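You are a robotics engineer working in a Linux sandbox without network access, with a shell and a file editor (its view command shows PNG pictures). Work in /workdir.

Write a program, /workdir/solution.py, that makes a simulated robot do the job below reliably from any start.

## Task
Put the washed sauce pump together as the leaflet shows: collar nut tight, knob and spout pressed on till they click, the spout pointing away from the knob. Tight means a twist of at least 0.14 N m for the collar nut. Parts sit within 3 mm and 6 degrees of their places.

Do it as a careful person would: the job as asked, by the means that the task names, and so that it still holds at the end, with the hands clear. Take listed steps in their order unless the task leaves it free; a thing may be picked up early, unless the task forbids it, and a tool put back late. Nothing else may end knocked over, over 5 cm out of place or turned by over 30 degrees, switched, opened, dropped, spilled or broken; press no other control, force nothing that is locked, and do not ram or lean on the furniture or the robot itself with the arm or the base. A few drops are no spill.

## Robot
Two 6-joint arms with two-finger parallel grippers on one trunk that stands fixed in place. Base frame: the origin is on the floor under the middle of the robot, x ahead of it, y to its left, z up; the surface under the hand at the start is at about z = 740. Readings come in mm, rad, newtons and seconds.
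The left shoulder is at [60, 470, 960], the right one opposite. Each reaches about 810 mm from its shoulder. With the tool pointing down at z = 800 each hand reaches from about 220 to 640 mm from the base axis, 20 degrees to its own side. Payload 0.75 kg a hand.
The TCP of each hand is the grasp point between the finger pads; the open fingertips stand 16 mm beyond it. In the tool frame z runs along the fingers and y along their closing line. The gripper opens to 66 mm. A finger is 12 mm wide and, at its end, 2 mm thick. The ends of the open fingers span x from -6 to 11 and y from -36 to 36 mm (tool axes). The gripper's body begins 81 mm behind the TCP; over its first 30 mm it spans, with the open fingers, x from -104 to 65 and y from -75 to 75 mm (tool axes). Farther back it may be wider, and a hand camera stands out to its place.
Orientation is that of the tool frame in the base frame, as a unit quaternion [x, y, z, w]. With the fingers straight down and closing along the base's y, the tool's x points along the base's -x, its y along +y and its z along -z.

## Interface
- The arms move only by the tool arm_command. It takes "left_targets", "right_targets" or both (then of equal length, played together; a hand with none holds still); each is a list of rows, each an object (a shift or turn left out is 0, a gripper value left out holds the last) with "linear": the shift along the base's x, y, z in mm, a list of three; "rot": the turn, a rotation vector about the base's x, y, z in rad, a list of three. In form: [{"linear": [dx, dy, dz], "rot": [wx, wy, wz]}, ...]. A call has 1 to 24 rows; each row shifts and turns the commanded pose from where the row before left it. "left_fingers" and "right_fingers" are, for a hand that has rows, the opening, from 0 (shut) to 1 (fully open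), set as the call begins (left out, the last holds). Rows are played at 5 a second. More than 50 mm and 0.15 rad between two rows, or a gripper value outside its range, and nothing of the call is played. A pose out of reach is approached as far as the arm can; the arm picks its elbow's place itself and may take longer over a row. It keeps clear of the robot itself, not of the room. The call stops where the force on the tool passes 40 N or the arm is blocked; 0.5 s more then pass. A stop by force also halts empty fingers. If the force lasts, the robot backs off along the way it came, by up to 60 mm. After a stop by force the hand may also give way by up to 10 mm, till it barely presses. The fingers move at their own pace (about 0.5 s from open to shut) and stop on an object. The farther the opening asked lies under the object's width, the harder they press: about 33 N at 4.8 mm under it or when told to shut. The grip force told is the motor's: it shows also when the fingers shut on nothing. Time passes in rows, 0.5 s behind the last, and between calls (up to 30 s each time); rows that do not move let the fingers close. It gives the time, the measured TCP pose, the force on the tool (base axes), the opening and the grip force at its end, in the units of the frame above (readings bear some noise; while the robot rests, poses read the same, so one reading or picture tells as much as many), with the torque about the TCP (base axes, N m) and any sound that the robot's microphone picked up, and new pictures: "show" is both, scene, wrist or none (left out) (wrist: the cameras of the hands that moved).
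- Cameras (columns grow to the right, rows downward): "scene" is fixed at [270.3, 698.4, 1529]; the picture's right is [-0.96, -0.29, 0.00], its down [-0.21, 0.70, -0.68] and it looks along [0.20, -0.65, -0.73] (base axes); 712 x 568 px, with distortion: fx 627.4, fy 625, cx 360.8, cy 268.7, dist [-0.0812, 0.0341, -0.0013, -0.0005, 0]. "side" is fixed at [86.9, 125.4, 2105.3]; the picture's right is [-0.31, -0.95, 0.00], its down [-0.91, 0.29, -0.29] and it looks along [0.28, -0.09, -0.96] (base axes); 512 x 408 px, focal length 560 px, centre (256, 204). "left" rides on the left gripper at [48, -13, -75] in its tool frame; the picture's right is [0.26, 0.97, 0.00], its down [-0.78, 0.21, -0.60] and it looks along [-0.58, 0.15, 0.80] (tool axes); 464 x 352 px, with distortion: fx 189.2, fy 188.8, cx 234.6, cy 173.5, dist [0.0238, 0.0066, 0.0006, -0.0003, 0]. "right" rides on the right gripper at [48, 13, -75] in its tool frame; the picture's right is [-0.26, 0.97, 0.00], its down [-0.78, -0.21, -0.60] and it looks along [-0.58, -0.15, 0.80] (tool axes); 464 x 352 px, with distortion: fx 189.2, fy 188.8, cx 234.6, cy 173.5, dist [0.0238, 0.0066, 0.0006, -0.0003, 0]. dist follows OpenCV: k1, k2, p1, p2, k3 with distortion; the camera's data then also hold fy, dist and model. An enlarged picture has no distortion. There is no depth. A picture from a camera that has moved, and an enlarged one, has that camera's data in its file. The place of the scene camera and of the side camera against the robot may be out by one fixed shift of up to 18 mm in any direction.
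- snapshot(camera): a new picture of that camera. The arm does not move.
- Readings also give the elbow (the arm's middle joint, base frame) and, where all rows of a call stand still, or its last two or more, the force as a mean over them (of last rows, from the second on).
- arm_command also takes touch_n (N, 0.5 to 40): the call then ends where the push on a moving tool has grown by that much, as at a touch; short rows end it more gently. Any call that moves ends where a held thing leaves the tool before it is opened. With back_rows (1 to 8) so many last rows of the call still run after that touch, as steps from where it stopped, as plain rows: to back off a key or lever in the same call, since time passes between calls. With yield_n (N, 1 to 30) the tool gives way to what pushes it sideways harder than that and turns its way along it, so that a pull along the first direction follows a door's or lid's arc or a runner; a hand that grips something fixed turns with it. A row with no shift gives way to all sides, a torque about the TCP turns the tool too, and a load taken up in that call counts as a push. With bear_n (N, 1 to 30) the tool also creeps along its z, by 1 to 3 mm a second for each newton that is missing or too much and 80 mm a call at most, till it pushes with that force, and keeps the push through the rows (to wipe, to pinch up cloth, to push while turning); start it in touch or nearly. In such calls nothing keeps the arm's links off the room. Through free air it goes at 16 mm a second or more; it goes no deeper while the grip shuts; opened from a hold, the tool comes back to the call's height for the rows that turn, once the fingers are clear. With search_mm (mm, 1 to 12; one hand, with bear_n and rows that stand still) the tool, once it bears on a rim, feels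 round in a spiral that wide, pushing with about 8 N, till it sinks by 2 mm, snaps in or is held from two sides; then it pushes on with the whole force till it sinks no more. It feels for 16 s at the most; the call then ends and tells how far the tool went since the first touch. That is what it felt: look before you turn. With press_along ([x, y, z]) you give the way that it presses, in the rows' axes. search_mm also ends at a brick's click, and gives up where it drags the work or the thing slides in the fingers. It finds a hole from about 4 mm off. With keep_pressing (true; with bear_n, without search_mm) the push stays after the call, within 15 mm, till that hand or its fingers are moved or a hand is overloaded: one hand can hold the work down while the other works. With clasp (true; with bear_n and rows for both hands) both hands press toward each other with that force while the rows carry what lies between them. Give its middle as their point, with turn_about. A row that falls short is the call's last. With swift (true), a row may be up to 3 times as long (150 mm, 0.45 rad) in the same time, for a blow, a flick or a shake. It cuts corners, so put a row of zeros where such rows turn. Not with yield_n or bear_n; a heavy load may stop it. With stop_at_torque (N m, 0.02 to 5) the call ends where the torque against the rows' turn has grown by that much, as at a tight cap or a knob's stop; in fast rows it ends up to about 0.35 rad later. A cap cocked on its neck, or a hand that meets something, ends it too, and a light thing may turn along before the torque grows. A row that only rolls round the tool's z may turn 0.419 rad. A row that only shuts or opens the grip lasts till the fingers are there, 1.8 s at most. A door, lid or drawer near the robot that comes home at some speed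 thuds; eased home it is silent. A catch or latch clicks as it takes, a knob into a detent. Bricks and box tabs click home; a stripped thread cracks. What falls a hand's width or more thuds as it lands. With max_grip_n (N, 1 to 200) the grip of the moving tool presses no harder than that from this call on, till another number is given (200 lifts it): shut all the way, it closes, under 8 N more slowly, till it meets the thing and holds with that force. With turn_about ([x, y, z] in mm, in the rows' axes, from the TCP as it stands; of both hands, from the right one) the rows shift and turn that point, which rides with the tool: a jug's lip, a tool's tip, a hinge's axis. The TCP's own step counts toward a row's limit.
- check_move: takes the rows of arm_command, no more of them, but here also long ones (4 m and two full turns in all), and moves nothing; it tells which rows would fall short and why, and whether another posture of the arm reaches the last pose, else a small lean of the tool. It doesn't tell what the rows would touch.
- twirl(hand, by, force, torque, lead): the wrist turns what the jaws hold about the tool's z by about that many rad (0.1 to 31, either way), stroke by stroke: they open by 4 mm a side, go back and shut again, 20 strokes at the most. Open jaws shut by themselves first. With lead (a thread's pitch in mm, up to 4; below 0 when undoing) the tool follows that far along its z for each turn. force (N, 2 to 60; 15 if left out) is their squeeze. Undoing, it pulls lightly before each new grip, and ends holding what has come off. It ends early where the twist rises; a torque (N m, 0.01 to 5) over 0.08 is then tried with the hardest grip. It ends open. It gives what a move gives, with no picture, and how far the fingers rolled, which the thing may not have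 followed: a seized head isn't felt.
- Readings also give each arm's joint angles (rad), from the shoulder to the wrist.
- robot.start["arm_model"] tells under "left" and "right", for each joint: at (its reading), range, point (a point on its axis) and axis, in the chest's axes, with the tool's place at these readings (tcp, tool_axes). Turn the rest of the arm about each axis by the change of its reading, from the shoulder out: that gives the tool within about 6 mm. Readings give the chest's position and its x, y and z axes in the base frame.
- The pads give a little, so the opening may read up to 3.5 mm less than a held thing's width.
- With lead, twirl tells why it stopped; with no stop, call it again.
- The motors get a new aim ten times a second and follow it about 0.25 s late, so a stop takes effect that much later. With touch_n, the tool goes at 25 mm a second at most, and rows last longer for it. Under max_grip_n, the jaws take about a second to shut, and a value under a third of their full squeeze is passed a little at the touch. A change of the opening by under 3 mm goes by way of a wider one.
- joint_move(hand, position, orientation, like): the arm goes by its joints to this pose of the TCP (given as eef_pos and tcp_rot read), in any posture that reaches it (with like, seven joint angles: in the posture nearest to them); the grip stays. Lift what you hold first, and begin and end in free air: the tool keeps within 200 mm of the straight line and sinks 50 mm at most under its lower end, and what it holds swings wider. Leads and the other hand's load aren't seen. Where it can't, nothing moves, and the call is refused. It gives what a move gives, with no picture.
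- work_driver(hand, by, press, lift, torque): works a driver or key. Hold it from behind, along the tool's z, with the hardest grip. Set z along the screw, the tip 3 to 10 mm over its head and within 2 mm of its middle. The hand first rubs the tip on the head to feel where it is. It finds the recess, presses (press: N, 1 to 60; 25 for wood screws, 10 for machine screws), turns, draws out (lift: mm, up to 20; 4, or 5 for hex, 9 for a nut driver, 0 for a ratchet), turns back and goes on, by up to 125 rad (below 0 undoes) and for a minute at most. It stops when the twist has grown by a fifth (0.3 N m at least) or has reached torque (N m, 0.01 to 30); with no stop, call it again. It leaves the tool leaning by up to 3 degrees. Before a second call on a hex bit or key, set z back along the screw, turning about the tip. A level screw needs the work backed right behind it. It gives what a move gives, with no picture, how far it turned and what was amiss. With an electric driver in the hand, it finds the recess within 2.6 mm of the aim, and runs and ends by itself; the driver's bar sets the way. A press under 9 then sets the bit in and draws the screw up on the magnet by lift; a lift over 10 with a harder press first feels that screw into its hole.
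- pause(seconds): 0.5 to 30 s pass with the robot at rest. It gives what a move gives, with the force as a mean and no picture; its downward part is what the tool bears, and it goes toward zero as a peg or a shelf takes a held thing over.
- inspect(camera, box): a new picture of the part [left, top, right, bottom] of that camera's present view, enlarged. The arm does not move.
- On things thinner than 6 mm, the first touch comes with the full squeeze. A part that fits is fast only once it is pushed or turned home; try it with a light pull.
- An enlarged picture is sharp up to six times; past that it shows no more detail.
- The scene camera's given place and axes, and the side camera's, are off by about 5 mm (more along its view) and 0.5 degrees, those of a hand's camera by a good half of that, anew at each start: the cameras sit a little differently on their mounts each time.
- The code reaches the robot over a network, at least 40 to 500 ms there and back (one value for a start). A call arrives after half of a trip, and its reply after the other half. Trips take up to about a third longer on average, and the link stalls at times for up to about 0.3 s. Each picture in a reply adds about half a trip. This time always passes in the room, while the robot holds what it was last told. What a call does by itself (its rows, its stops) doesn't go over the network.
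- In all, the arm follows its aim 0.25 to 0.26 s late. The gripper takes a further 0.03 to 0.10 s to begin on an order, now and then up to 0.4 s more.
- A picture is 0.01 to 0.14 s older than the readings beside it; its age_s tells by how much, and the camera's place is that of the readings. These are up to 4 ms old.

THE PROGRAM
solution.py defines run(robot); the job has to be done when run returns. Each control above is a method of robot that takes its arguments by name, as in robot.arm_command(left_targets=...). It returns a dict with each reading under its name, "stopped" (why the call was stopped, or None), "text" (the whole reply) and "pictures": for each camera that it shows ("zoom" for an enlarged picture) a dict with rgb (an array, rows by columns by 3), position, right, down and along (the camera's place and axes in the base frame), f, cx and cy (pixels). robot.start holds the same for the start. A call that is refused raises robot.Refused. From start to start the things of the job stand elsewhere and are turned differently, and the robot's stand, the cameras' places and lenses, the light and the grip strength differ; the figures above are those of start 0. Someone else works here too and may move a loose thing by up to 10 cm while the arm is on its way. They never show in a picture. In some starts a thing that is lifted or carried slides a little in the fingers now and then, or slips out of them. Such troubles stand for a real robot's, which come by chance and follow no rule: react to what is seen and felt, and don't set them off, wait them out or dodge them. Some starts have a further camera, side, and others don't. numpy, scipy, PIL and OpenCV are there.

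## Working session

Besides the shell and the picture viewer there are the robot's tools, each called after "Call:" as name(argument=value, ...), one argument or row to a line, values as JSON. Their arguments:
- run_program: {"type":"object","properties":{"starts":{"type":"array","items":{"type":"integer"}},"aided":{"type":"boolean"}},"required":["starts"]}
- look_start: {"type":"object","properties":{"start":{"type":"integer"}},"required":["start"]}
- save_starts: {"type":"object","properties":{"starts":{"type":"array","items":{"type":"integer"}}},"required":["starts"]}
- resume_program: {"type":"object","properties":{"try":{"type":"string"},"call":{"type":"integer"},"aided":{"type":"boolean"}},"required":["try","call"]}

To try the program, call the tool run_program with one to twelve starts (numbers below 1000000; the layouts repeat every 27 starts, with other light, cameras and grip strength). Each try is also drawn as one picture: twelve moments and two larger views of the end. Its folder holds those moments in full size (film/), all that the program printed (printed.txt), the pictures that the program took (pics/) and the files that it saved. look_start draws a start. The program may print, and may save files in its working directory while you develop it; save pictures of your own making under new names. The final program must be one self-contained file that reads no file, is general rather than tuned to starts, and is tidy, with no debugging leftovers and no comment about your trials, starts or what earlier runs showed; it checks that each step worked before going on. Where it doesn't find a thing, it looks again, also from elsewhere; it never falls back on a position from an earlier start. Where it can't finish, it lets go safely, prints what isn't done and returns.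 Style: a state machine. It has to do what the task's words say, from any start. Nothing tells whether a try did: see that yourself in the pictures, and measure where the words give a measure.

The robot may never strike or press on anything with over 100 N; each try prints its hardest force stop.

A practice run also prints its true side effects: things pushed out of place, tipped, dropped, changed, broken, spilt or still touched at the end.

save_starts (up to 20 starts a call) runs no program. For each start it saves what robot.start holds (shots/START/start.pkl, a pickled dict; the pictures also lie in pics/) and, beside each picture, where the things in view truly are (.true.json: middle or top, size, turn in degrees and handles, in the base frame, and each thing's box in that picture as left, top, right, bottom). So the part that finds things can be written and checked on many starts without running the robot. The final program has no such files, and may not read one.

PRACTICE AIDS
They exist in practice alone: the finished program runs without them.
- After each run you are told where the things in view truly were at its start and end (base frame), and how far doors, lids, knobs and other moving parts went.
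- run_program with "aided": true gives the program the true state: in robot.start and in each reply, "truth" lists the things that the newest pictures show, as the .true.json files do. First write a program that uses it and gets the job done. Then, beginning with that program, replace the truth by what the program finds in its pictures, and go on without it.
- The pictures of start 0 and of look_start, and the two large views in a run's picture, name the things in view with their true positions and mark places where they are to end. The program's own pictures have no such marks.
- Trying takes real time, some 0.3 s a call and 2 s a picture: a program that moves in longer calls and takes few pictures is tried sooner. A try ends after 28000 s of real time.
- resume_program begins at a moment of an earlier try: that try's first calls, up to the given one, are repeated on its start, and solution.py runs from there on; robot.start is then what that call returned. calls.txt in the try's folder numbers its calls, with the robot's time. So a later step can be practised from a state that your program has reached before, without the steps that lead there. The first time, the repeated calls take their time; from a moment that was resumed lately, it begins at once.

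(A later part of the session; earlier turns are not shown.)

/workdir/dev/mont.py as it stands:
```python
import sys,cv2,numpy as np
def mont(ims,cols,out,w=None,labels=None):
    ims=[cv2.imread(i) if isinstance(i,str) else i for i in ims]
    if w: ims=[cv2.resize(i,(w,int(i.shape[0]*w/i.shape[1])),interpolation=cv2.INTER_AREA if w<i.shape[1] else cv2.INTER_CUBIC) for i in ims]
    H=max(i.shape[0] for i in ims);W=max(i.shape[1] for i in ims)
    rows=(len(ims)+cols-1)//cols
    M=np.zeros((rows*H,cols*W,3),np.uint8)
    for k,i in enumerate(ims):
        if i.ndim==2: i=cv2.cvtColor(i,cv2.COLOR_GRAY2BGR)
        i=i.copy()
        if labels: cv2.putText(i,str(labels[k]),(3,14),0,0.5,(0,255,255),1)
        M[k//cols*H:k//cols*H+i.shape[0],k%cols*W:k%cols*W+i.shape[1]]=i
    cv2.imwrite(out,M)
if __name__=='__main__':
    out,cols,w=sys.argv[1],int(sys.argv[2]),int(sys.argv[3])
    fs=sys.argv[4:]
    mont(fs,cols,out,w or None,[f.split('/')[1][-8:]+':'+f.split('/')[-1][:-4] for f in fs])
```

View /workdir/v/a.png

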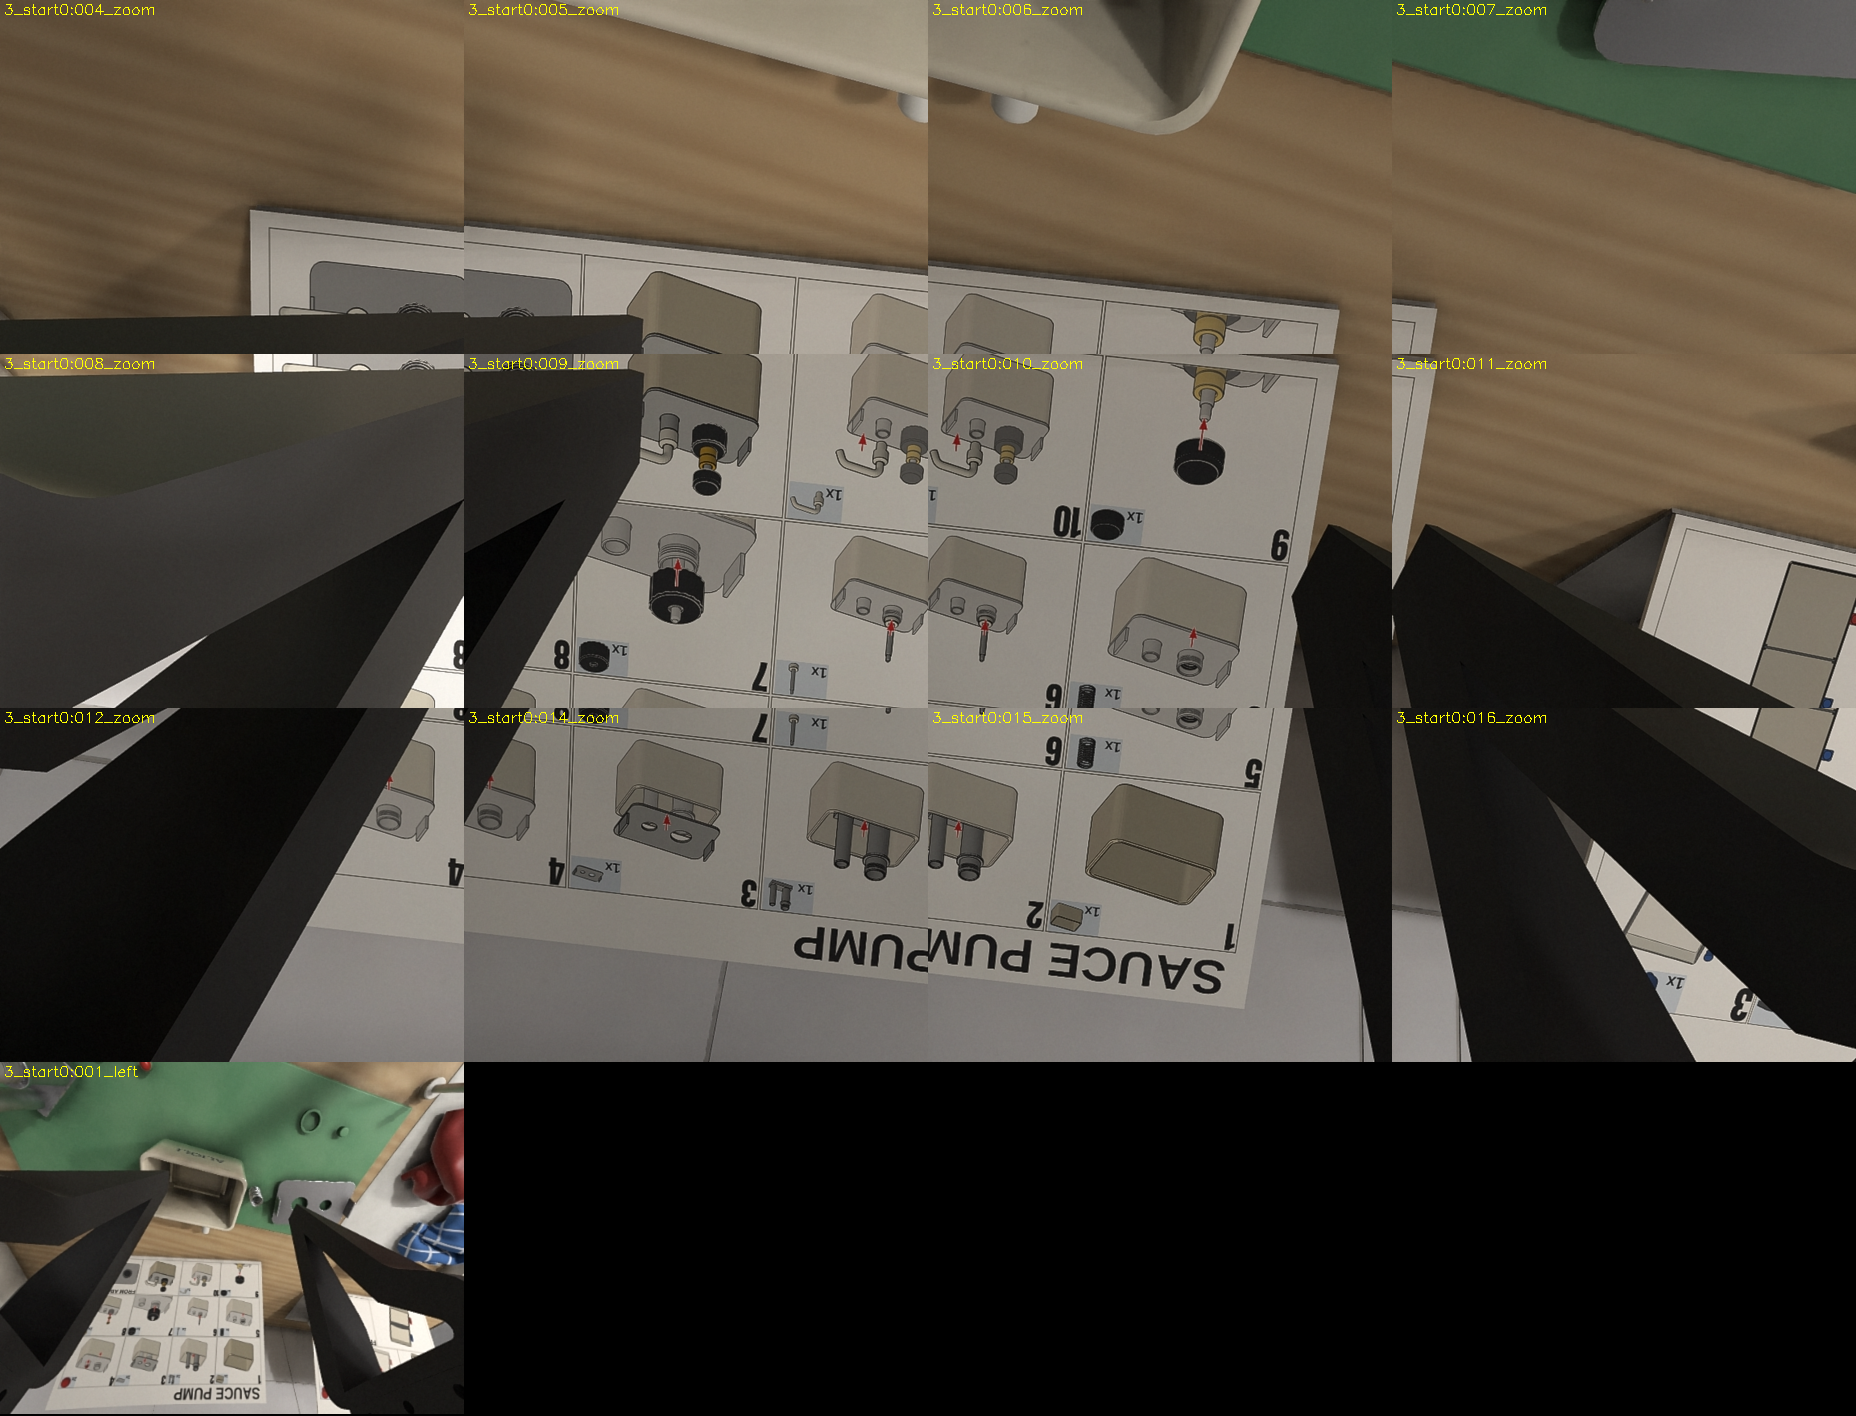

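Call:
save_starts(
  starts=[27,28,29,30,31,32,54,55,81,1027,1029,1031,1033,1035,1037,1039,1041,1043,27000,27012],
)

```text
shots/27: start.pkl, pics/000_scene.true.json, pics/000_right.true.json, pics/000_left.true.json, pics/000_side.true.json
shots/28: start.pkl, pics/000_scene.true.json, pics/000_right.true.json, pics/000_left.true.json, pics/000_side.true.json
shots/29: start.pkl, pics/000_scene.true.json, pics/000_right.true.json, pics/000_left.true.json, pics/000_side.true.json
shots/30: start.pkl, pics/000_scene.true.json, pics/000_right.true.json, pics/000_left.true.json, pics/000_side.true.json
shots/31: start.pkl, pics/000_scene.true.json, pics/000_right.true.json, pics/000_left.true.json, pics/000_side.true.json
shots/32: start.pkl, pics/000_scene.true.json, pics/000_right.true.json, pics/000_left.true.json, pics/000_side.true.json
shots/54: start.pkl, pics/000_scene.true.json, pics/000_right.true.json, pics/000_left.true.json, pics/000_side.true.json
shots/55: start.pkl, pics/000_scene.true.json, pics/000_right.true.json, pics/000_left.true.json, pics/000_side.true.json
shots/81: start.pkl, pics/000_scene.true.json, pics/000_right.true.json, pics/000_left.true.json, pics/000_side.true.json
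shots/1027: start.pkl, pics/000_scene.true.json, pics/000_right.true.json, pics/000_left.true.json, pics/000_side.true.json
shots/1029: start.pkl, pics/000_scene.true.json, pics/000_right.true.json, pics/000_left.true.json, pics/000_side.true.json
shots/1031: start.pkl, pics/000_scene.true.json, pics/000_right.true.json, pics/000_left.true.json, pics/000_side.true.json
shots/1033: start.pkl, pics/000_scene.true.json, pics/000_right.true.json, pics/000_left.true.json, pics/000_side.true.json
shots/1035: start.pkl, pics/000_scene.true.json, pics/000_right.true.json, pics/000_left.true.json, pics/000_side.true.json
shots/1037: start.pkl, pics/000_scene.true.json, pics/000_right.true.json, pics/000_left.true.json, pics/000_side.true.json
shots/1039: start.pkl, pics/000_scene.true.json, pics/000_right.true.json, pics/000_left.true.json, pics/000_side.true.json
shots/1041: start.pkl, pics/000_scene.true.json, pics/000_right.true.json, pics/000_left.true.json, pics/000_side.true.json
shots/1043: start.pkl, pics/000_scene.true.json, pics/000_right.true.json, pics/000_left.true.json, pics/000_side.true.json
shots/27000: start.pkl, pics/000_scene.true.json, pics/000_right.true.json, pics/000_left.true.json, pics/000_side.true.json
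shots/27012: start.pkl, pics/000_scene.true.json, pics/000_right.true.json, pics/000_left.true.json, pics/000_side.true.json
```

```bash
cd /workdir; cat > /tmp/t.py <<'E'
import json,glob,pickle
import numpy as np
for s in [0,27,54,81,27000,1,28,55,1027,2,29, 30, 31, 32, 1029, 1031, 1033, 1035, 1037, 1039, 1041, 1043, 27012]:
    d=pickle.load(open(f'shots/{s}/start.pkl','rb'))
    th={t['name']:t['centre'] for t in json.load(open(f'shots/{s}/pics/000_scene.true.json'))['things']}
    l=d['pictures']['left']
    print(s,s%27,len(d['pictures']),d['pictures']['scene']['position'],d['pictures']['scene']['f'],d['pictures']['scene']['rgb'].shape[:2],d['pictures'].get('side',{}).get('position'),l['f'],l['cx'],l['rgb'].shape[:2],th.get('sauce jar'),th.get('pump spout'))
E
python3 /tmp/t.py; python3 dev/mont.py v/a.png 4 450 shots/{27,54,81,27000,28,55,1027,29,1029,1031,1033,1035}/pics/000_scene.png
```

```text
0 0 4 [ 270.3  698.4 1529. ] 627.4 (568, 712) [  86.9  125.4 2105.3] 189.2 234.6 (352, 464) [525.0, 50.0, 799.0] [610.0, 49.0, 764.0]
27 0 4 [ 356.6  817.2 1906.8] 734.2 (568, 712) [ 286.3   27.4 1791. ] 189.2 234.6 (352, 464) [525.0, 50.0, 799.0] [610.0, 49.0, 764.0]
54 0 4 [ 547.9  861.8 1865.9] 734.2 (568, 712) [ 244.4 -204.4 1733.6] 189.2 234.6 (352, 464) [525.0, 50.0, 799.0] [610.0, 49.0, 764.0]
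81 0 4 [ 668.8 1035.6 1655.9] 734.2 (568, 712) [  58.4  243.3 2086.4] 189.2 234.6 (352, 464) [525.0, 50.0, 799.0] [610.0, 49.0, 764.0]
27000 0 4 [ 168.4  557.5 1616.3] 610.6 (568, 712) [ 311.1 -108.5 1774.3] 189.2 234.6 (352, 464) [525.0, 50.0, 799.0] [610.0, 49.0, 764.0]
1 1 4 [-329.6  658.2 2233.6] 734.2 (568, 712) [ 639.   297.4 1724.1] 189.2 234.6 (352, 464) [525.0, 50.0, 799.0] [353.0, -197.0, 764.0]
28 1 4 [ 547.9  758.5 1439. ] 574.5 (568, 712) [ 135.8   30.2 2098.6] 189.2 234.6 (352, 464) [525.0, 50.0, 799.0] [353.0, -197.0, 764.0]
55 1 4 [ 631.4 -363.6 1609. ] 701.9 (568, 712) [ 187.8 -287.7 2046.8] 189.2 234.6 (352, 464) [525.0, 50.0, 799.0] [353.0, -197.0, 764.0]
1027 1 4 [ 413.3 -453.1 1578.1] 650.9 (568, 712) [ 505.2   94.6 1776.4] 189.2 234.6 (352, 464) [525.0, 50.0, 799.0] [353.0, -197.0, 764.0]
2 2 4 [ 241.2  726.  1480.8] 652.2 (568, 712) [ 596.9   60.3 2132.5] 189.2 234.6 (352, 464) [525.0, 50.0, 799.0] [464.0, -77.0, 764.0]
29 2 4 [ 260.   748.  1457.9] 585.7 (568, 712) [  81.2   93.3 1739.1] 189.2 234.6 (352, 464) [525.0, 50.0, 799.0] [464.0, -77.0, 764.0]
30 3 4 [ 445.5  941.8 1621.3] 734.2 (568, 712) [ 685.2 -146.2 1817.1] 189.2 234.6 (352, 464) [575.0, -100.0, 799.0] [543.0, -396.0, 764.0]
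31 4 4 [ 238.6 1097.8 1558.3] 734.2 (568, 712) [ 172.7   69.5 1766.3] 189.2 234.6 (352, 464) [525.0, 50.0, 799.0] [591.0, -123.0, 762.0]
32 5 4 [  -9.  -599.5 1907.9] 734.2 (568, 712) [ 618.6   67.2 1791.4] 189.2 234.6 (352, 464) [525.0, 0.0, 799.0] [471.0, -229.0, 764.0]
1029 3 4 [ 437.   692.  1902.4] 734.2 (568, 712) [ 199.5  146.  2129.4] 189.2 234.6 (352, 464) [575.0, -100.0, 799.0] [544.0, -396.0, 764.0]
1031 5 4 [ 217.   743.  1429.2] 654.7 (568, 712) [ 518.6 -254.1 1761.1] 189.2 234.6 (352, 464) [525.0, 0.0, 799.0] [471.0, -229.0, 764.0]
1033 7 4 [ 595.7  600.2 1383.7] 613.1 (568, 712) [ 375.8 -334.1 1718.7] 189.2 234.6 (352, 464) [525.0, -50.0, 799.0] [590.0, -197.0, 760.0]
1035 9 4 [ 764.4 -559.7 1513.9] 594.3 (568, 712) [  81.7  104.7 2086.1] 189.2 234.6 (352, 464) [575.0, 0.0, 799.0] [392.0, -246.0, 762.0]
1037 11 4 [ 762.  -487.1 1656.1] 605.8 (568, 712) [ 181.4   -9.5 2149.4] 189.2 234.6 (352, 464) [525.0, -100.0, 799.0] [435.0, -386.0, 764.0]
1039 13 4 [ 449.6  667.4 1407.4] 692.6 (568, 712) [ 106.8 -178.3 1744.5] 189.2 234.6 (352, 464) [525.0, -100.0, 799.0] [297.0, -210.0, 750.0]
1041 15 4 [ 509.9  602.1 1449. ] 662.7 (568, 712) [ 373.6   70.9 1812.6] 189.2 234.6 (352, 464) [525.0, -150.0, 799.0] [378.0, -411.0, 764.0]
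1043 17 4 [ 182.4  974.2 1697.8] 734.2 (568, 712) [ -43.8  107.4 2046.2] 189.2 234.6 (352, 464) [525.0, 50.0, 799.0] [350.0, -193.0, 755.0]
27012 12 4 [ 351.7  728.5 1413.8] 620.1 (568, 712) [ 475.5  128.8 1780. ] 189.2 234.6 (352, 464) [625.0, 50.0, 799.0] [435.0, -191.0, 760.0]
```

View /workdir/v/a.png

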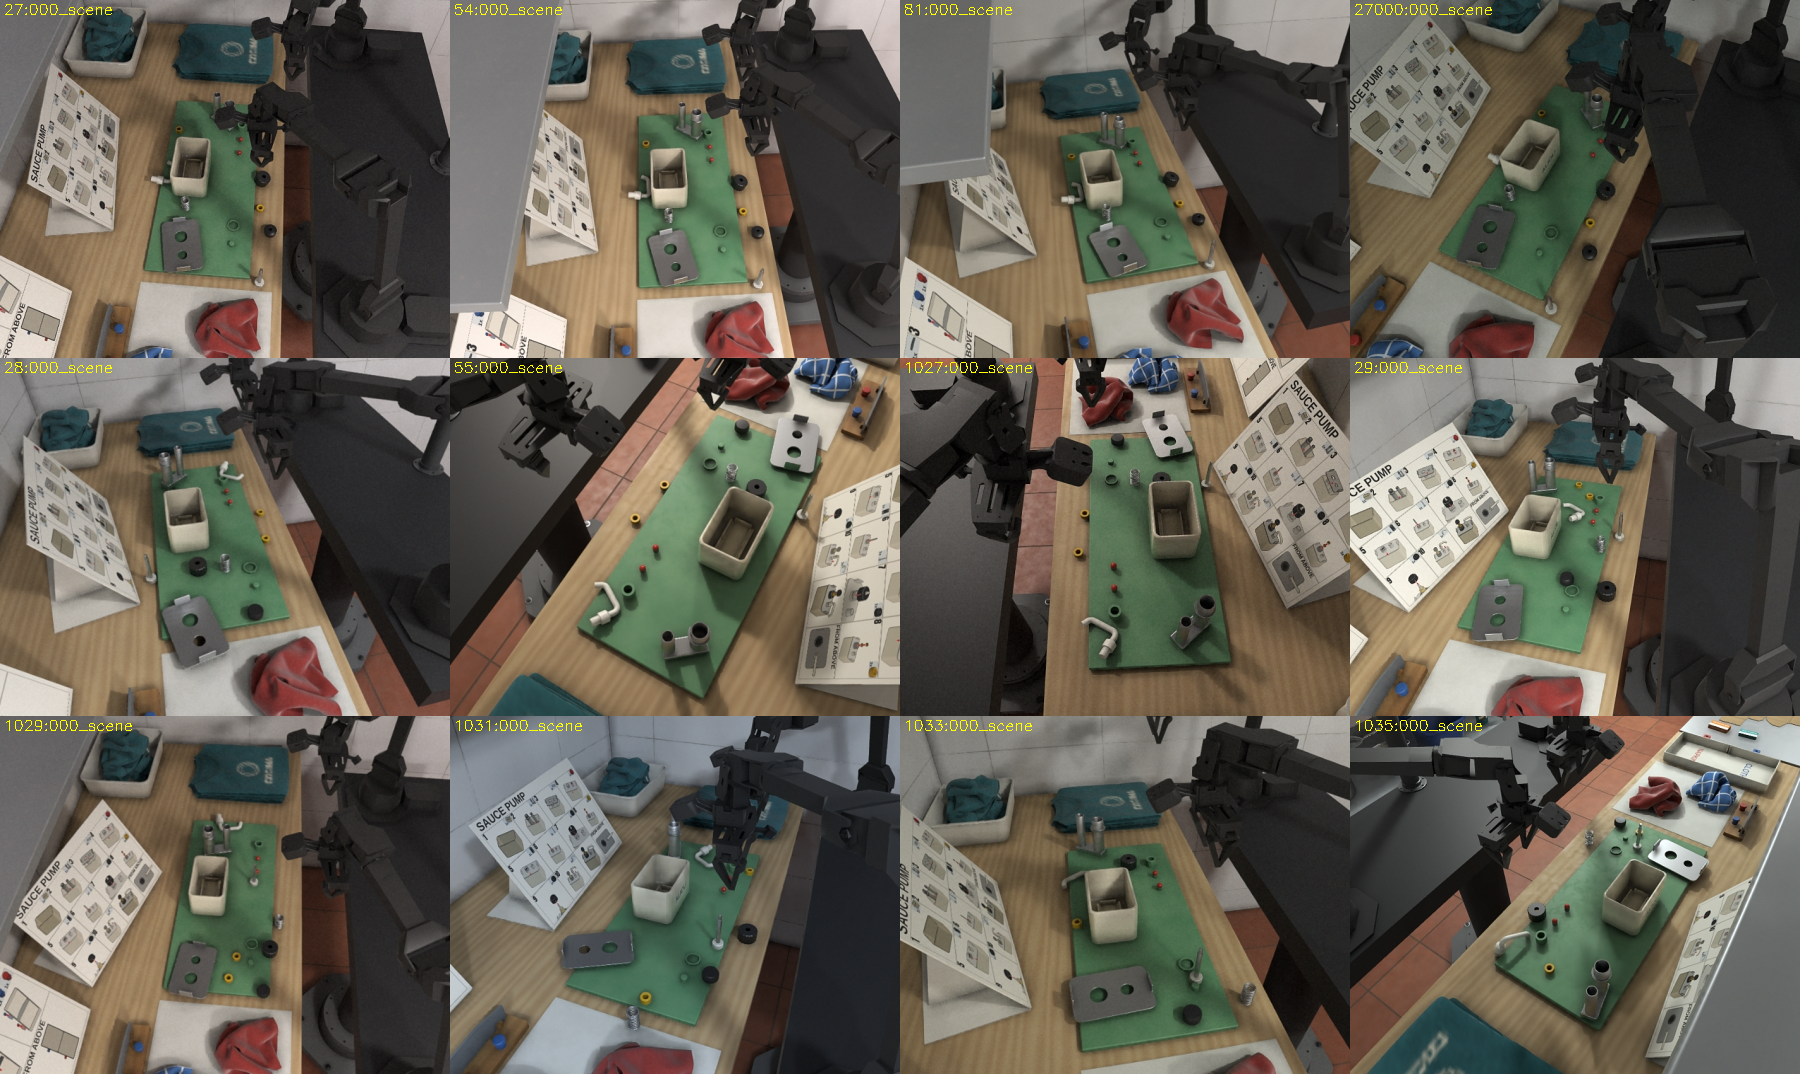

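```bash
cd /workdir; mkdir -p src logs; cat > /tmp/t.py <<'E'
import pickle,numpy as np
for s in [0,3,7,12,15,1029]:
    d=pickle.load(open(f'shots/{s}/start.pkl','rb'))
    for h in ('left','right'):
        m=d['arm_model'][h]; p=np.array(m['point'])
        print(s,h,p[1],d['chest position'],np.round([np.linalg.norm(p[3]-p[1]),np.linalg.norm(p[5]-p[3]),np.linalg.norm(m['tcp']-p[5])],2), round(np.arctan2(np.hypot(*(p[3]-p[1])[:2]),(p[3]-p[1])[2])-m['at'][1],4))
E
python3 /tmp/t.py
cat > dev/base.py <<'E'
import numpy as np, pickle, os, time
from scipy.spatial.transform import Rotation
np.set_printoptions(precision=2,suppress=True,linewidth=200)
def rot(v): return Rotation.from_rotvec(v).as_matrix()
def rotvec(R): return Rotation.from_matrix(R).as_rotvec()
def pose(R=None,p=(0,0,0)):
    T=np.eye(4); T[:3,3]=p
    if R is not None: T[:3,:3]=R
    return T
def Rx(a): return rot([a,0,0])
def Ry(a): return rot([0,a,0])
def Rz(a): return rot([0,0,a])
DOWN=np.diag([-1.,1,-1])
def tool(p,az,tilt,roll=0):
    return pose(Rz(np.radians(az))@Ry(-np.radians(tilt))@DOWN@Rz(np.radians(roll)),p)
SG={'left':-1,'right':1}
def fk(h,q):
    s=SG[h]; q=np.array(q,float)
    if len(q)==7: q=q[[0,1,3,4,5,6]]
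    T=pose(Rz(s*q[0]),[60,-470*s,960])@pose(Ry(q[1]))@pose(Ry(q[2]-np.pi/2),[59.55,0,300])@pose(Rx(s*q[3]),[300,0,0])@pose(Ry(q[4]))@pose(Rx(s*q[5]),[199.75,0,0])@pose(Ry(np.pi/2))
    return T
class Arm:
    def __init__(s,robot,h):
        s.r=robot;s.h=h;s.take(robot.start);s.cmd=s.T.copy()
    def take(s,r):
        s.last=r;h=s.h
        s.T=pose(Rotation.from_quat(r[h+'_tcp_rot']).as_matrix(),r[h+'_eef_pos']);s.q=np.array(r[h+'_joint angles'])[[0,1,3,4,5,6]]
        s.F=np.array(r[h+'_wrist_force']);s.M=np.array(r[h+'_ft_torque']);s.w=r[h+'_gripper_width']
    def rows(s,rows,**k):
        if 'fingers' in k: k[s.h+'_fingers']=k.pop('fingers')
        for i in range(0,len(rows),24):
            r=s.r.arm_command(**{s.h+'_targets':[{'linear':[float(x) for x in a[:3]],'rot':[float(x) for x in a[3:]]} for a in rows[i:i+24]]},**k)
            for a in rows[i:i+24]:
                s.cmd=pose(rot(a[3:])@s.cmd[:3,:3],s.cmd[:3,3]+a[:3])
            s.take(r)
        return r
    def go(s,T,v=35,w=0.12,still=0,**k):
        d=np.r_[T[:3,3]-s.cmd[:3,3],rotvec(T[:3,:3]@s.cmd[:3,:3].T)]
        n=int(np.ceil(max(np.linalg.norm(d[:3])/v,np.linalg.norm(d[3:])/w,1)))
        return s.rows([d/n]*n+[np.zeros(6)]*still,**k)
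    def err(s):
        return np.r_[s.T[:3,3]-s.cmd[:3,3],np.degrees(rotvec(s.T[:3,:3]@s.cmd[:3,:3].T))]
E
cat > solution.py <<'E'
import sys; sys.path.insert(0,'/workdir/dev')
from base import *
def run(robot):
    print(os.getcwd(),os.cpu_count())
    log=open('log.txt','w')
    def P(*a): print(*a,file=log,flush=True)
    A=Arm(robot,'left')
    P(fk('left',A.q)-A.T, A.last['left_tcp_rot'],A.last['left_joint angles'])
    A.go(tool([450,120,900],-40,35)); P('go',A.err(),A.F,A.q)
    A.take(robot.pause(seconds=1)); P('pause',A.err(),A.F)
    A.take(robot.pause(seconds=3)); P('pause',A.err(),A.F)
    A.rows([np.zeros(6)]); P('zero',A.err(),A.F)
    A.rows([np.zeros(6)]); P('zero',A.err(),A.F)
    T0=A.T.copy();q0=A.q
    for ax in range(3):
        for sg,n in ((1,5),(-1,10),(1,5)):
            for i in range(n):
                d=np.zeros(6);d[ax]=sg*1.5
                A.rows([d]); P(ax,sg,A.T[:3,3]-T0[:3,3],A.err(),A.F,np.round((A.q-q0)*1000))
E
```

```text
0 left [ 60. 470.   0.] [0.1, 0.1, 959.9] [305.86 300.04 199.75] 0.1958
0 right [  60. -470.    0.] [0.1, 0.1, 959.9] [305.88 300.04 199.74] 0.196
3 left [ 60. 470.   0.] [0.0, 0.0, 959.9] [305.86 299.99 199.76] 0.1959
3 right [  60. -470.    0.] [0.0, 0.0, 959.9] [305.83 299.97 199.74] 0.1959
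7 left [ 60. 470.   0.] [-0.0, -0.1, 960.1] [305.87 299.94 199.76] 0.1959
7 right [  60. -470.    0.] [-0.0, -0.1, 960.1] [305.81 300.06 199.74] 0.196
12 left [ 60. 470.   0.] [0.0, -0.0, 959.9] [305.83 299.93 199.75] 0.1961
12 right [  60. -470.    0.] [0.0, -0.0, 959.9] [305.9  299.98 199.74] 0.196
15 left [ 60. 470.   0.] [-0.1, -0.0, 960.2] [305.83 300.06 199.77] 0.196
15 right [  60. -470.    0.] [-0.1, -0.0, 960.2] [305.84 299.95 199.73] 0.1961
1029 left [ 60. 470.   0.] [-0.0, -0.0, 960.1] [305.81 300.02 199.75] 0.1959
1029 right [  60. -470.    0.] [-0.0, -0.0, 960.1] [305.85 299.98 199.73] 0.196
```

Call:
run_program(
  starts=[2],
)

```text
start 2: the program ran to its end; ended at 66 s after 65 calls; force stops 0; side effects: none; picture: runs/005_start2/film.png
truly, at the start (base frame, mm): pump body middle [577.0, -174.0, 808.0], turned 25.0 degrees; jar lid middle [535.0, 307.0, 768.0], turned -74.0 degrees; valve ball middle [390.0, -42.0, 766.0], turned 90.0 degrees; valve ball middle [390.0, -95.0, 766.0], turned 90.0 degrees; pump spring middle [350.0, 54.0, 774.0], turned 142.0 degrees; pump plunger middle [309.0, -15.0, 787.0], turned 157.0 degrees; portion ring middle [472.0, -222.0, 758.0], turned -150.0 degrees; portion ring middle [425.0, -168.0, 758.0], turned -93.0 degrees; collar nut middle [310.0, 190.0, 754.0], turned -157.0 degrees; plunger knob middle [410.0, 183.0, 764.0], turned -119.0 degrees; pump spout middle [464.0, -77.0, 764.0], turned -30.0 degrees; sauce jar middle [525.0, 50.0, 799.0], turned -90.0 degrees; draining board middle [475.0, 50.0, 757.0], turned -90.0 degrees; folded teal t-shirt middle [478.0, -514.0, 769.0], turned -89.0 degrees; folded teal t-shirt middle [495.0, -509.0, 749.0], turned -91.0 degrees
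truly, at the end (base frame, mm): pump body middle [577.0, -174.0, 808.0], turned 25.0 degrees; jar lid middle [535.0, 307.0, 768.0], turned -74.0 degrees; valve ball middle [390.0, -42.0, 766.0], turned 90.0 degrees; valve ball middle [390.0, -95.0, 766.0], turned 90.0 degrees; pump spring middle [350.0, 54.0, 774.0], turned 142.0 degrees; pump plunger middle [309.0, -15.0, 787.0], turned 157.0 degrees; portion ring middle [472.0, -222.0, 758.0], turned -150.0 degrees; portion ring middle [425.0, -168.0, 758.0], turned -93.0 degrees; collar nut middle [310.0, 190.0, 754.0], turned -157.0 degrees; plunger knob middle [410.0, 183.0, 764.0], turned -119.0 degrees; pump spout middle [464.0, -77.0, 764.0], turned -30.0 degrees; sauce jar middle [525.0, 50.0, 799.0], turned -90.0 degrees; draining board middle [475.0, 50.0, 757.0], turned -90.0 degrees; leaflet middle [793.0, 123.0, 873.0], turned -102.0 degrees; red napkin middle [386.0, 506.0, 765.0], its own corners [[406.0, 493.0, 743.0], [313.0, 586.0, 743.0], [307.0, 543.0, 743.0], [382.0, 458.0, 743.0]], 24% lying open; folded teal t-shirt middle [478.0, -514.0, 769.0], turned -89.0 degrees
/workdir/runs/005_start2 2
```

```bash
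cd /workdir; cat runs/004*/log.txt
```

```text
cat: 'runs/004*/log.txt': No such file or directory
```

```bash
cd /workdir; ls runs; cat runs/005*/log.txt | tr -s ' ' | cut -c1-150
```

```text
002_start0
003_start0
005_start2
[[ 0. 0. -0. 0.06]
 [-0. -0. 0. -0.1 ]
 [ 0. 0. 0. -0.69]
 [ 0. 0. 0. 0. ]] [0.002, 1.0, 0.009, -0.007] [0.92, 0.374, 0.0, 1.107, 0.0, 1.684, 0.916]
go [-3. 1.1 2.5 -0.94 0.71 -0.74] [-0.5 0.1 1.7] [0.73 0.33 1.8 0.01 0.4 0.01]
pause [-2.8 1.5 1.7 -0.76 0.77 -0.82] [-1.2 0.4 2.1]
pause [-2.7 1.5 1.1 -0.76 0.77 -0.82] [-1. 0.9 2.6]
zero [-2.7 1.6 1. -0.73 0.87 -0.83] [-0.7 0.3 1.7]
zero [-2.7 1.7 0.8 -0.73 0.87 -0.83] [-0.7 0.3 1.3]
0 1 [-0.4 0.6 -0.3] [-4.6 2.3 0.5 -0.62 0.83 -0.8 ] [-3.8 2.3 1.3] [0. 2. 0. 0. 3. 0.]
0 1 [-0.5 0.6 -1.9] [-6.2 2.3 -1.1 -0.54 1.07 -0.78] [-5.5 2.8 0.5] [-1. 4. 0. 2. 3. -2.]
0 1 [-0.1 1.4 -2.3] [-7.3 3.1 -1.5 -0.47 1.16 -0.9 ] [-6.1 3.5 0.8] [-3. 6. -1. 4. 5. -5.]
0 1 [ 1.8 0.5 -2.1] [-6.9 2.2 -1.3 -0.33 1.22 -0.88] [-6.6 3.5 0.9] [ -5. 11. -10. 7. 10. -11.]
0 1 [ 2.1 0.7 -2.5] [-8.1 2.4 -1.7 -0.31 1.26 -0.84] [-6.3 4.2 1.2] [ -5. 13. -12. 9. 12. -12.]
0 -1 [ 2.3 0.7 -2.4] [-6.4 2.4 -1.6 -0.33 1.22 -0.88] [-5. 4. 0.] [ -5. 13. -12. 9. 12. -12.]
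0 -1 [ 2.6 0.8 -2.3] [-4.6 2.5 -1.5 -0.23 1.07 -0.94] [-4. 3.5 0.4] [ -5. 13. -12. 5. 12. -12.]
0 -1 [ 2.5 1.1 -2.5] [-3.2 2.8 -1.7 -0.26 1.08 -0.83] [ 0.6 0.1 -0.3] [ -5. 13. -12. 4. 10. -11.]
0 -1 [ 2.8 1.3 -2.5] [-1.4 3. -1.7 -0.21 1.1 -0.56] [ 1.9 -0.9 1.1] [ -7. 13. -12. -2. 10. -4.]
0 -1 [ 2.5 1.8 -3.3] [-0.2 3.5 -2.5 -0.14 1.19 -0.67] [ 5. -2.1 -0.4] [ -5. 13. -10. -3. 10. 0.]
0 -1 [ 1.8 2.7 -4.8] [ 0.6 4.4 -4. -0.02 1.3 -0.51] [ 5.4 -3.5 -0.3] [-5. 13. -5. -7. 10. 3.]
0 -1 [ 0.1 2.7 -5.8] [ 0.4 4.4 -5. 0.12 1.37 -0.49] [ 6.3 -3.2 -0.7] [ -3. 13. -1. -10. 7. 10.]
0 -1 [-1.1 2.7 -7.1] [ 0.7 4.4 -6.3 0.16 1.47 -0.5 ] [ 5.7 -4.8 -2.1] [ -1. 13. 4. -15. 5. 16.]
0 -1 [-2.6 2.9 -8.4] [ 0.7 4.6 -7.6 0.17 1.5 -0.47] [ 7.1 -4.4 -2.8] [ 2. 11. 7. -19. 3. 21.]
0 -1 [-4.4 3. -8.6] [ 0.4 4.7 -7.8 0.17 1.5 -0.47] [ 7.1 -5. -1.1] [ 4. 9. 14. -22. 0. 26.]
0 1 [-4.7 2.6 -8.3] [-1.4 4.3 -7.5 0.17 1.62 -0.38] [ 3.9 -3.9 -2.3] [ 6. 7. 14. -22. 0. 30.]
0 1 [-4.9 2.3 -8.1] [-3.1 4. -7.3 0.07 1.66 -0.41] [ 1. -0.4 -2.5] [ 6. 7. 14. -21. 0. 30.]
0 1 [-5.2 1.9 -7.9] [-4.9 3.6 -7.1 0.1 1.64 -0.51] [-1.6 1.1 -1.9] [ 6. 7. 14. -15. 0. 21.]
0 1 [-5.6 1.6 -8. ] [-6.8 3.3 -7.2 0.09 1.73 -0.8 ] [-2.8 1.2 -2. ] [ 6. 7. 13. -10. 1. 14.]
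0 1 [-4.3 0.4 -6.2] [-7. 2.1 -5.4 -0.05 1.66 -0.82] [-4.4 1.9 -0.8] [ 6. 7. 7. -9. 5. 12.]
1 1 [-3.5 1.1 -5.9] [-6.2 1.3 -5.1 -0.1 1.53 -0.84] [-1. -0.1 -1. ] [ 4. 7. 7. -3. 5. 5.]
1 1 [-2.6 1.9 -6. ] [-5.3 0.6 -5.2 -0.1 1.53 -0.84] [ 0.5 -2.4 -0.8] [0. 7. 6. 0. 5. 0.]
1 1 [-2.4 2.1 -5.9] [-5.1 -0.7 -5.1 -0.1 1.53 -0.84] [ 1.9 -2.1 -1.1] [ 0. 7. 7. 2. 5. -2.]
1 1 [-2.2 3.5 -6.4] [-4.9 -0.8 -5.6 -0.1 1.53 -0.84] [ 4.5 -6.2 -1.8] [-3. 7. 9. 5. 3. -9.]
1 1 [-1.9 5.1 -7.4] [-4.6 -0.7 -6.6 -0.05 1.66 -0.82] [ 4.6 -5.5 -1.6] [ -7. 7. 11. 11. 3. -16.]
1 -1 [-2. 5.2 -7.3] [-4.7 0.9 -6.5 -0.05 1.66 -0.82] [ 3.8 -5. -2.2] [ -7. 7. 13. 11. 3. -16.]
1 -1 [-1.8 5.3 -7.2] [-4.5 2.5 -6.4 0.08 1.61 -0.89] [ 0.4 0. -1.1] [ -7. 6. 13. 9. 3. -16.]
1 -1 [-1.5 5.5 -7.1] [-4.2 4.2 -6.3 0.01 1.52 -0.77] [-0.3 1.8 -1.1] [ -7. 6. 13. 4. 3. -11.]
1 -1 [-1.4 5.2 -6.7] [-4.1 5.4 -5.9 0.09 1.5 -0.64] [-3.3 3.9 -2.5] [-7. 6. 11. 0. 3. -7.]
1 -1 [ 0. 4.6 -4.8] [-2.7 6.3 -4. -0.02 1.3 -0.51] [-2.8 4.4 -0.3] [-7. 6. 6. -5. 3. 2.]
1 -1 [-0.6 4.2 -5. ] [-3.3 7.4 -4.2 -0.02 1.3 -0.51] [-2.2 4.7 -0.7] [-5. 6. 6. -9. 5. 7.]
1 -1 [ 0.4 3.2 -3.2] [-2.3 7.9 -2.4 -0.06 1.2 -0.5 ] [-3.2 5.6 -0.6] [ -3. 6. 0. -10. 8. 10.]
1 -1 [ 0.5 1. -1.8] [-2.2 7.2 -1. -0.14 1.08 -0.42] [-5.3 5.7 0. ] [ 0. 6. -5. -15. 10. 17.]
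1 -1 [ 0.8 -0.4 -2.2] [-1.9 7.3 -1.4 -0.14 1.08 -0.42] [-5.8 6. 0.4] [ 2. 11. -10. -19. 10. 23.]
1 -1 [ 1. -2. -1.8] [-1.7 7.2 -1. -0.14 1.08 -0.42] [-5.1 5.3 -0.2] [ 4. 13. -15. -22. 14. 26.]
1 1 [ 1. -2.1 -1.7] [-1.7 5.6 -0.9 -0.14 1.08 -0.42] [-1.2 2.2 1.5] [ 6. 14. -15. -22. 14. 26.]
1 1 [ 1. -2.4 -1.7] [-1.7 3.8 -0.9 -0.28 1.01 -0.44] [-0.5 0.3 0.8] [ 6. 14. -15. -21. 12. 26.]
1 1 [ 0.9 -2.8 -1.6] [-1.8 1.9 -0.8 -0.49 1.09 -0.51] [ 2.2 -2.4 1.2] [ 6. 14. -15. -15. 10. 23.]
1 1 [-0.4 -1.8 -3.9] [-3.1 1.4 -3.1 -0.3 1.29 -0.46] [ 3.9 -3.8 -0.3] [ 6. 14. -8. -14. 8. 21.]
1 1 [-0.8 -2.1 -4. ] [-3.5 -0.4 -3.2 -0.35 1.27 -0.74] [ 4.1 -4.1 -1.1] [ 6. 14. -8. -9. 8. 12.]
2 1 [-0.9 -1.9 -4.1] [-3.6 -0.2 -4.8 -0.35 1.27 -0.74] [ 4.5 -3.4 -1.8] [ 6. 13. -8. -9. 8. 12.]
2 1 [-1.7 -1.1 -4.6] [-4.4 0.6 -6.8 -0.1 1.53 -0.84] [ 1.8 -3.2 -1.9] [ 4. 13. -8. -7. 14. 9.]
2 1 [-2. -0.7 -4.9] [-4.7 1. -8.6 -0.05 1.66 -0.82] [ 2.8 -3.3 -3.3] [ 4. 13. -8. -7. 17. 9.]
2 1 [-2.3 -0.3 -5.1] [ -5. 1.4 -10.3 0.23 1.79 -0.78] [ 2.3 -3.1 -3.6] [ 4. 13. -8. -7. 21. 10.]
2 1 [-3. 0.1 -3.6] [ -5.7 1.8 -10.3 0.24 1.83 -0.74] [ 2.3 -2.7 -4.4] [ 4. 9. -8. -7. 26. 10.]
2 -1 [-2.9 0.1 -3.4] [-5.6 1.8 -8.6 0.24 1.83 -0.74] [ 0.2 -1.9 -2.6] [ 4. 9. -8. -7. 26. 9.]
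2 -1 [-2.3 -0.1 -3. ] [-5. 1.6 -6.7 -0.05 1.66 -0.82] [-0.2 -1.8 -0.7] [ 4. 9. -8. -7. 22. 9.]
2 -1 [-1.8 -0.7 -2.4] [-4.5 1. -4.6 -0.1 1.53 -0.84] [ 1. -3.4 0.3] [ 4. 7. -8. -5. 19. 7.]
2 -1 [-1.1 -1.1 -1.9] [-3.8 0.6 -2.6 -0.31 1.26 -0.84] [ 2.9 -2.9 -0.4] [ 4. 7. -8. -5. 14. 7.]
2 -1 [-0.7 -1.3 -1.6] [-3.4 0.4 -0.8 -0.33 1.22 -0.88] [ 0.9 -1.2 1.8] [ 4. 7. -8. -5. 10. 7.]
2 -1 [-0.3 -1.6 -1.1] [-3. 0.1 1.2 -0.57 0.97 -0.77] [ 0.4 -3. 1.4] [ 4. 7. -8. -5. 7. 7.]
2 -1 [ 0.3 -2.1 -1. ] [-2.4 -0.4 2.8 -0.73 0.87 -0.83] [ 1.2 -1.4 1.9] [ 4. 7. -7. -5. 0. 7.]
2 -1 [ 0. -1.8 -1.8] [-2.7 -0.1 3.5 -0.63 0.72 -0.89] [ 0.8 -0.7 2.4] [ 4. 7. -1. -7. -6. 7.]
2 -1 [ 0.1 -1.8 -2.3] [-2.6 -0.1 4.5 -0.68 0.58 -0.92] [-0.3 0.5 2.8] [ 2. 9. -1. -7. -7. 7.]
2 -1 [ 0.2 -1.4 -4.2] [-2.5 0.3 4.1 -0.68 0.58 -0.92] [0.2 1.3 3.2] [ 2. 13. 0. -7. -14. 5.]
2 1 [ 0. -1.2 -4.6] [-2.7 0.5 2.2 -0.63 0.72 -0.89] [-0.6 0.2 1.6] [ 2. 13. 0. -7. -13. 7.]
2 1 [-0.5 -1.1 -5. ] [-3.2 0.6 0.3 -0.49 0.78 -0.87] [1. 0.4 0.7] [ 2. 13. 2. -7. -9. 7.]
2 1 [-1. -0.6 -5.5] [-3.7 1.1 -1.7 -0.23 1.07 -0.94] [-0.3 1.2 -0.4] [ 2. 13. 2. -9. -4. 7.]
2 1 [-1.6 0. -5.8] [-4.3 1.7 -3.5 -0.21 1.22 -0.81] [-0.2 -1.3 -0.2] [ 2. 13. 2. -7. 0. 7.]
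2 1 [-1.9 0.7 -6.5] [-4.6 2.4 -5.7 -0.03 1.39 -0.8 ] [-0.1 0. -2.1] [ 2. 13. 0. -7. 5. 7.]
```

```bash
cd /workdir; cat >> dev/base.py <<'E'
def wrap(a): return (a+np.pi)%(2*np.pi)-np.pi
def ik(h,T,like):
    s=SG[h];W=T[:3,3]-199.75*T[:3,2]-[60,-470*s,960]
    a=np.arctan2(W[1],W[0]);r=np.hypot(W[0],W[1]);D=np.hypot(r,W[2]);L1=np.hypot(59.55,300);L2=300
    if D>600: return None
    up=np.arctan2(r,W[2])-np.arccos((L1*L1+D*D-L2*L2)/(2*L1*D))
    fo=np.arctan2(r,W[2])+np.arccos((L2*L2+D*D-L1*L1)/(2*L2*D))
    q1=up-np.arctan2(59.55,300);q2=fo-q1
    M=(Rz(a)@Ry(fo-np.pi/2)).T@T[:3,:3]@Ry(-np.pi/2)
    out=[]
    for f in (1,-1):
        q4=f*np.arccos(np.clip(M[0,0],-1,1));q3=np.arctan2(f*M[1,0],-f*M[2,0]);q5=np.arctan2(f*M[0,1],f*M[0,2])
        out.append(np.array([s*a,q1,q2,s*q3,q4,s*q5]))
    return min(out,key=lambda q:np.abs(q-like).sum())
def goq(A,q,step=0.06,**k):
    q0=ik(A.h,A.cmd,A.q);n=int(np.ceil(max(np.abs(q-q0)[:3].sum()/step,np.abs(q-q0).sum()/0.14,1)))
    rows=[];T=A.cmd
    for i in range(1,n+1):
        U=fk(A.h,q0+(q-q0)*i/n);rows.append(np.r_[U[:3,3]-T[:3,3],rotvec(U[:3,:3]@T[:3,:3].T)]);T=U
    return A.rows(rows,**k)
def proj(p,X):
    X=np.atleast_2d(X)-p['position'];z=X@p['along'];x=X@p['right']/z;y=X@p['down']/z
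    if 'dist' in p:
        k=p['dist'];r2=x*x+y*y;f=1+k[0]*r2+k[1]*r2*r2;x=x*f;y=y*f
    return np.c_[p['cx']+p['f']*x,p['cy']+p.get('fy',p['f'])*y],z
def zoom(robot,cam,p,X,rad):
    (u,v),z=proj(p,X)[0][0],proj(p,X)[1][0];H,W=p['rgb'].shape[:2]
    hh=max(p['f']*rad/z,H/12);hw=hh*W/H
    if not(0<u<W and 0<v<H): return None
    box=[int(max(0,u-hw)),int(max(0,v-hh)),int(min(W,u+hw+1)),int(min(H,v+hh+1))]
    z=robot.inspect(camera=cam,box=box)['pictures']['zoom'];z['box']=box
    return z
E
cat > solution.py <<'E'
import sys; sys.path.insert(0,'/workdir/dev')
from base import *
def run(robot):
    log=open('log.txt','w')
    def P(*a): print(*a,file=log,flush=True)
    t0=time.time()
    arms={h:Arm(robot,h) for h in SG}
    D=[]
    def keep(tag,cam,p):
        if p is not None: D.append(dict(p,tag=tag,cam=cam,T={h:a.T for h,a in arms.items()},q={h:a.q for h,a in arms.items()},w={h:a.w for h,a in arms.items()}))
    park=np.array([0.1,-0.5,1.9,0,1.5,0])
    for A in arms.values():
        goq(A,park);P('park',A.T[:3,3],np.round((A.q-park)*1000))
    truth=robot.start['truth']
    for cam in ('scene','side'):
        r=robot.snapshot(camera=cam);p=r['pictures'][cam];keep('all',cam,p)
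        if cam=='side': truth=r['truth']
        for t in r['truth']:
            if t['name'].split()[-1] in 'body lid ball spring plunger ring nut knob spout jar':
                keep(t['name'],cam,zoom(robot,cam,p,t['centre'],max(t['size'])*0.7))
    P(time.time()-t0)
    for h,A in arms.items():
        s=SG[h]
        for t in truth:
            n=t['name'].split()[-1];c=np.array(t['centre'])
            if n not in 'body lid ball spring plunger ring nut knob spout jar': continue
            if n!='jar' and (c[1]>-30)!=(h=='left'): continue
            az=np.degrees(np.arctan2(c[1]+470*s,c[0]-60));u=np.array([np.cos(np.radians(az)),np.sin(np.radians(az)),0])
            big=n in('jar','body')
            for tilt,back,z,roll in ((-10,0,885,0),(20,110,885,0)) if not big else ((35,30,930,170),(20,110,920,0),(40,20,930,0)):
                p=c-back*u;p[2]=z
                q=ik(h,tool(p,az,tilt,roll),A.q)
                if q is None: P('no',n,tilt);continue
                r=goq(A,q,show='wrist');P(n,np.round((A.q-q)*1000),r['stopped'],(fk(h,A.q)-A.T)[:3,3])
                p=r['pictures'][h];keep(n+' all',h,p)
                keep(n,h,zoom(robot,h,p,c,max(t['size'])*0.6+15))
        for pos,tilt in (([350,-s*200,920],0),([500,-s*50,920],45)):
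            q=ik(h,tool(pos,s*44,tilt),A.q);goq(A,q)
            for sg in (1,-1,1,-1):
                goq(A,q-sg*0.06*np.array([1,1,-1,1,1,1]));goq(A,q);P('band',h,sg,np.round((A.q-q)*1000))
        goq(A,park)
    pickle.dump(D,open('data.pkl','wb'));P(time.time()-t0)
E
```

```text
(no output)
```

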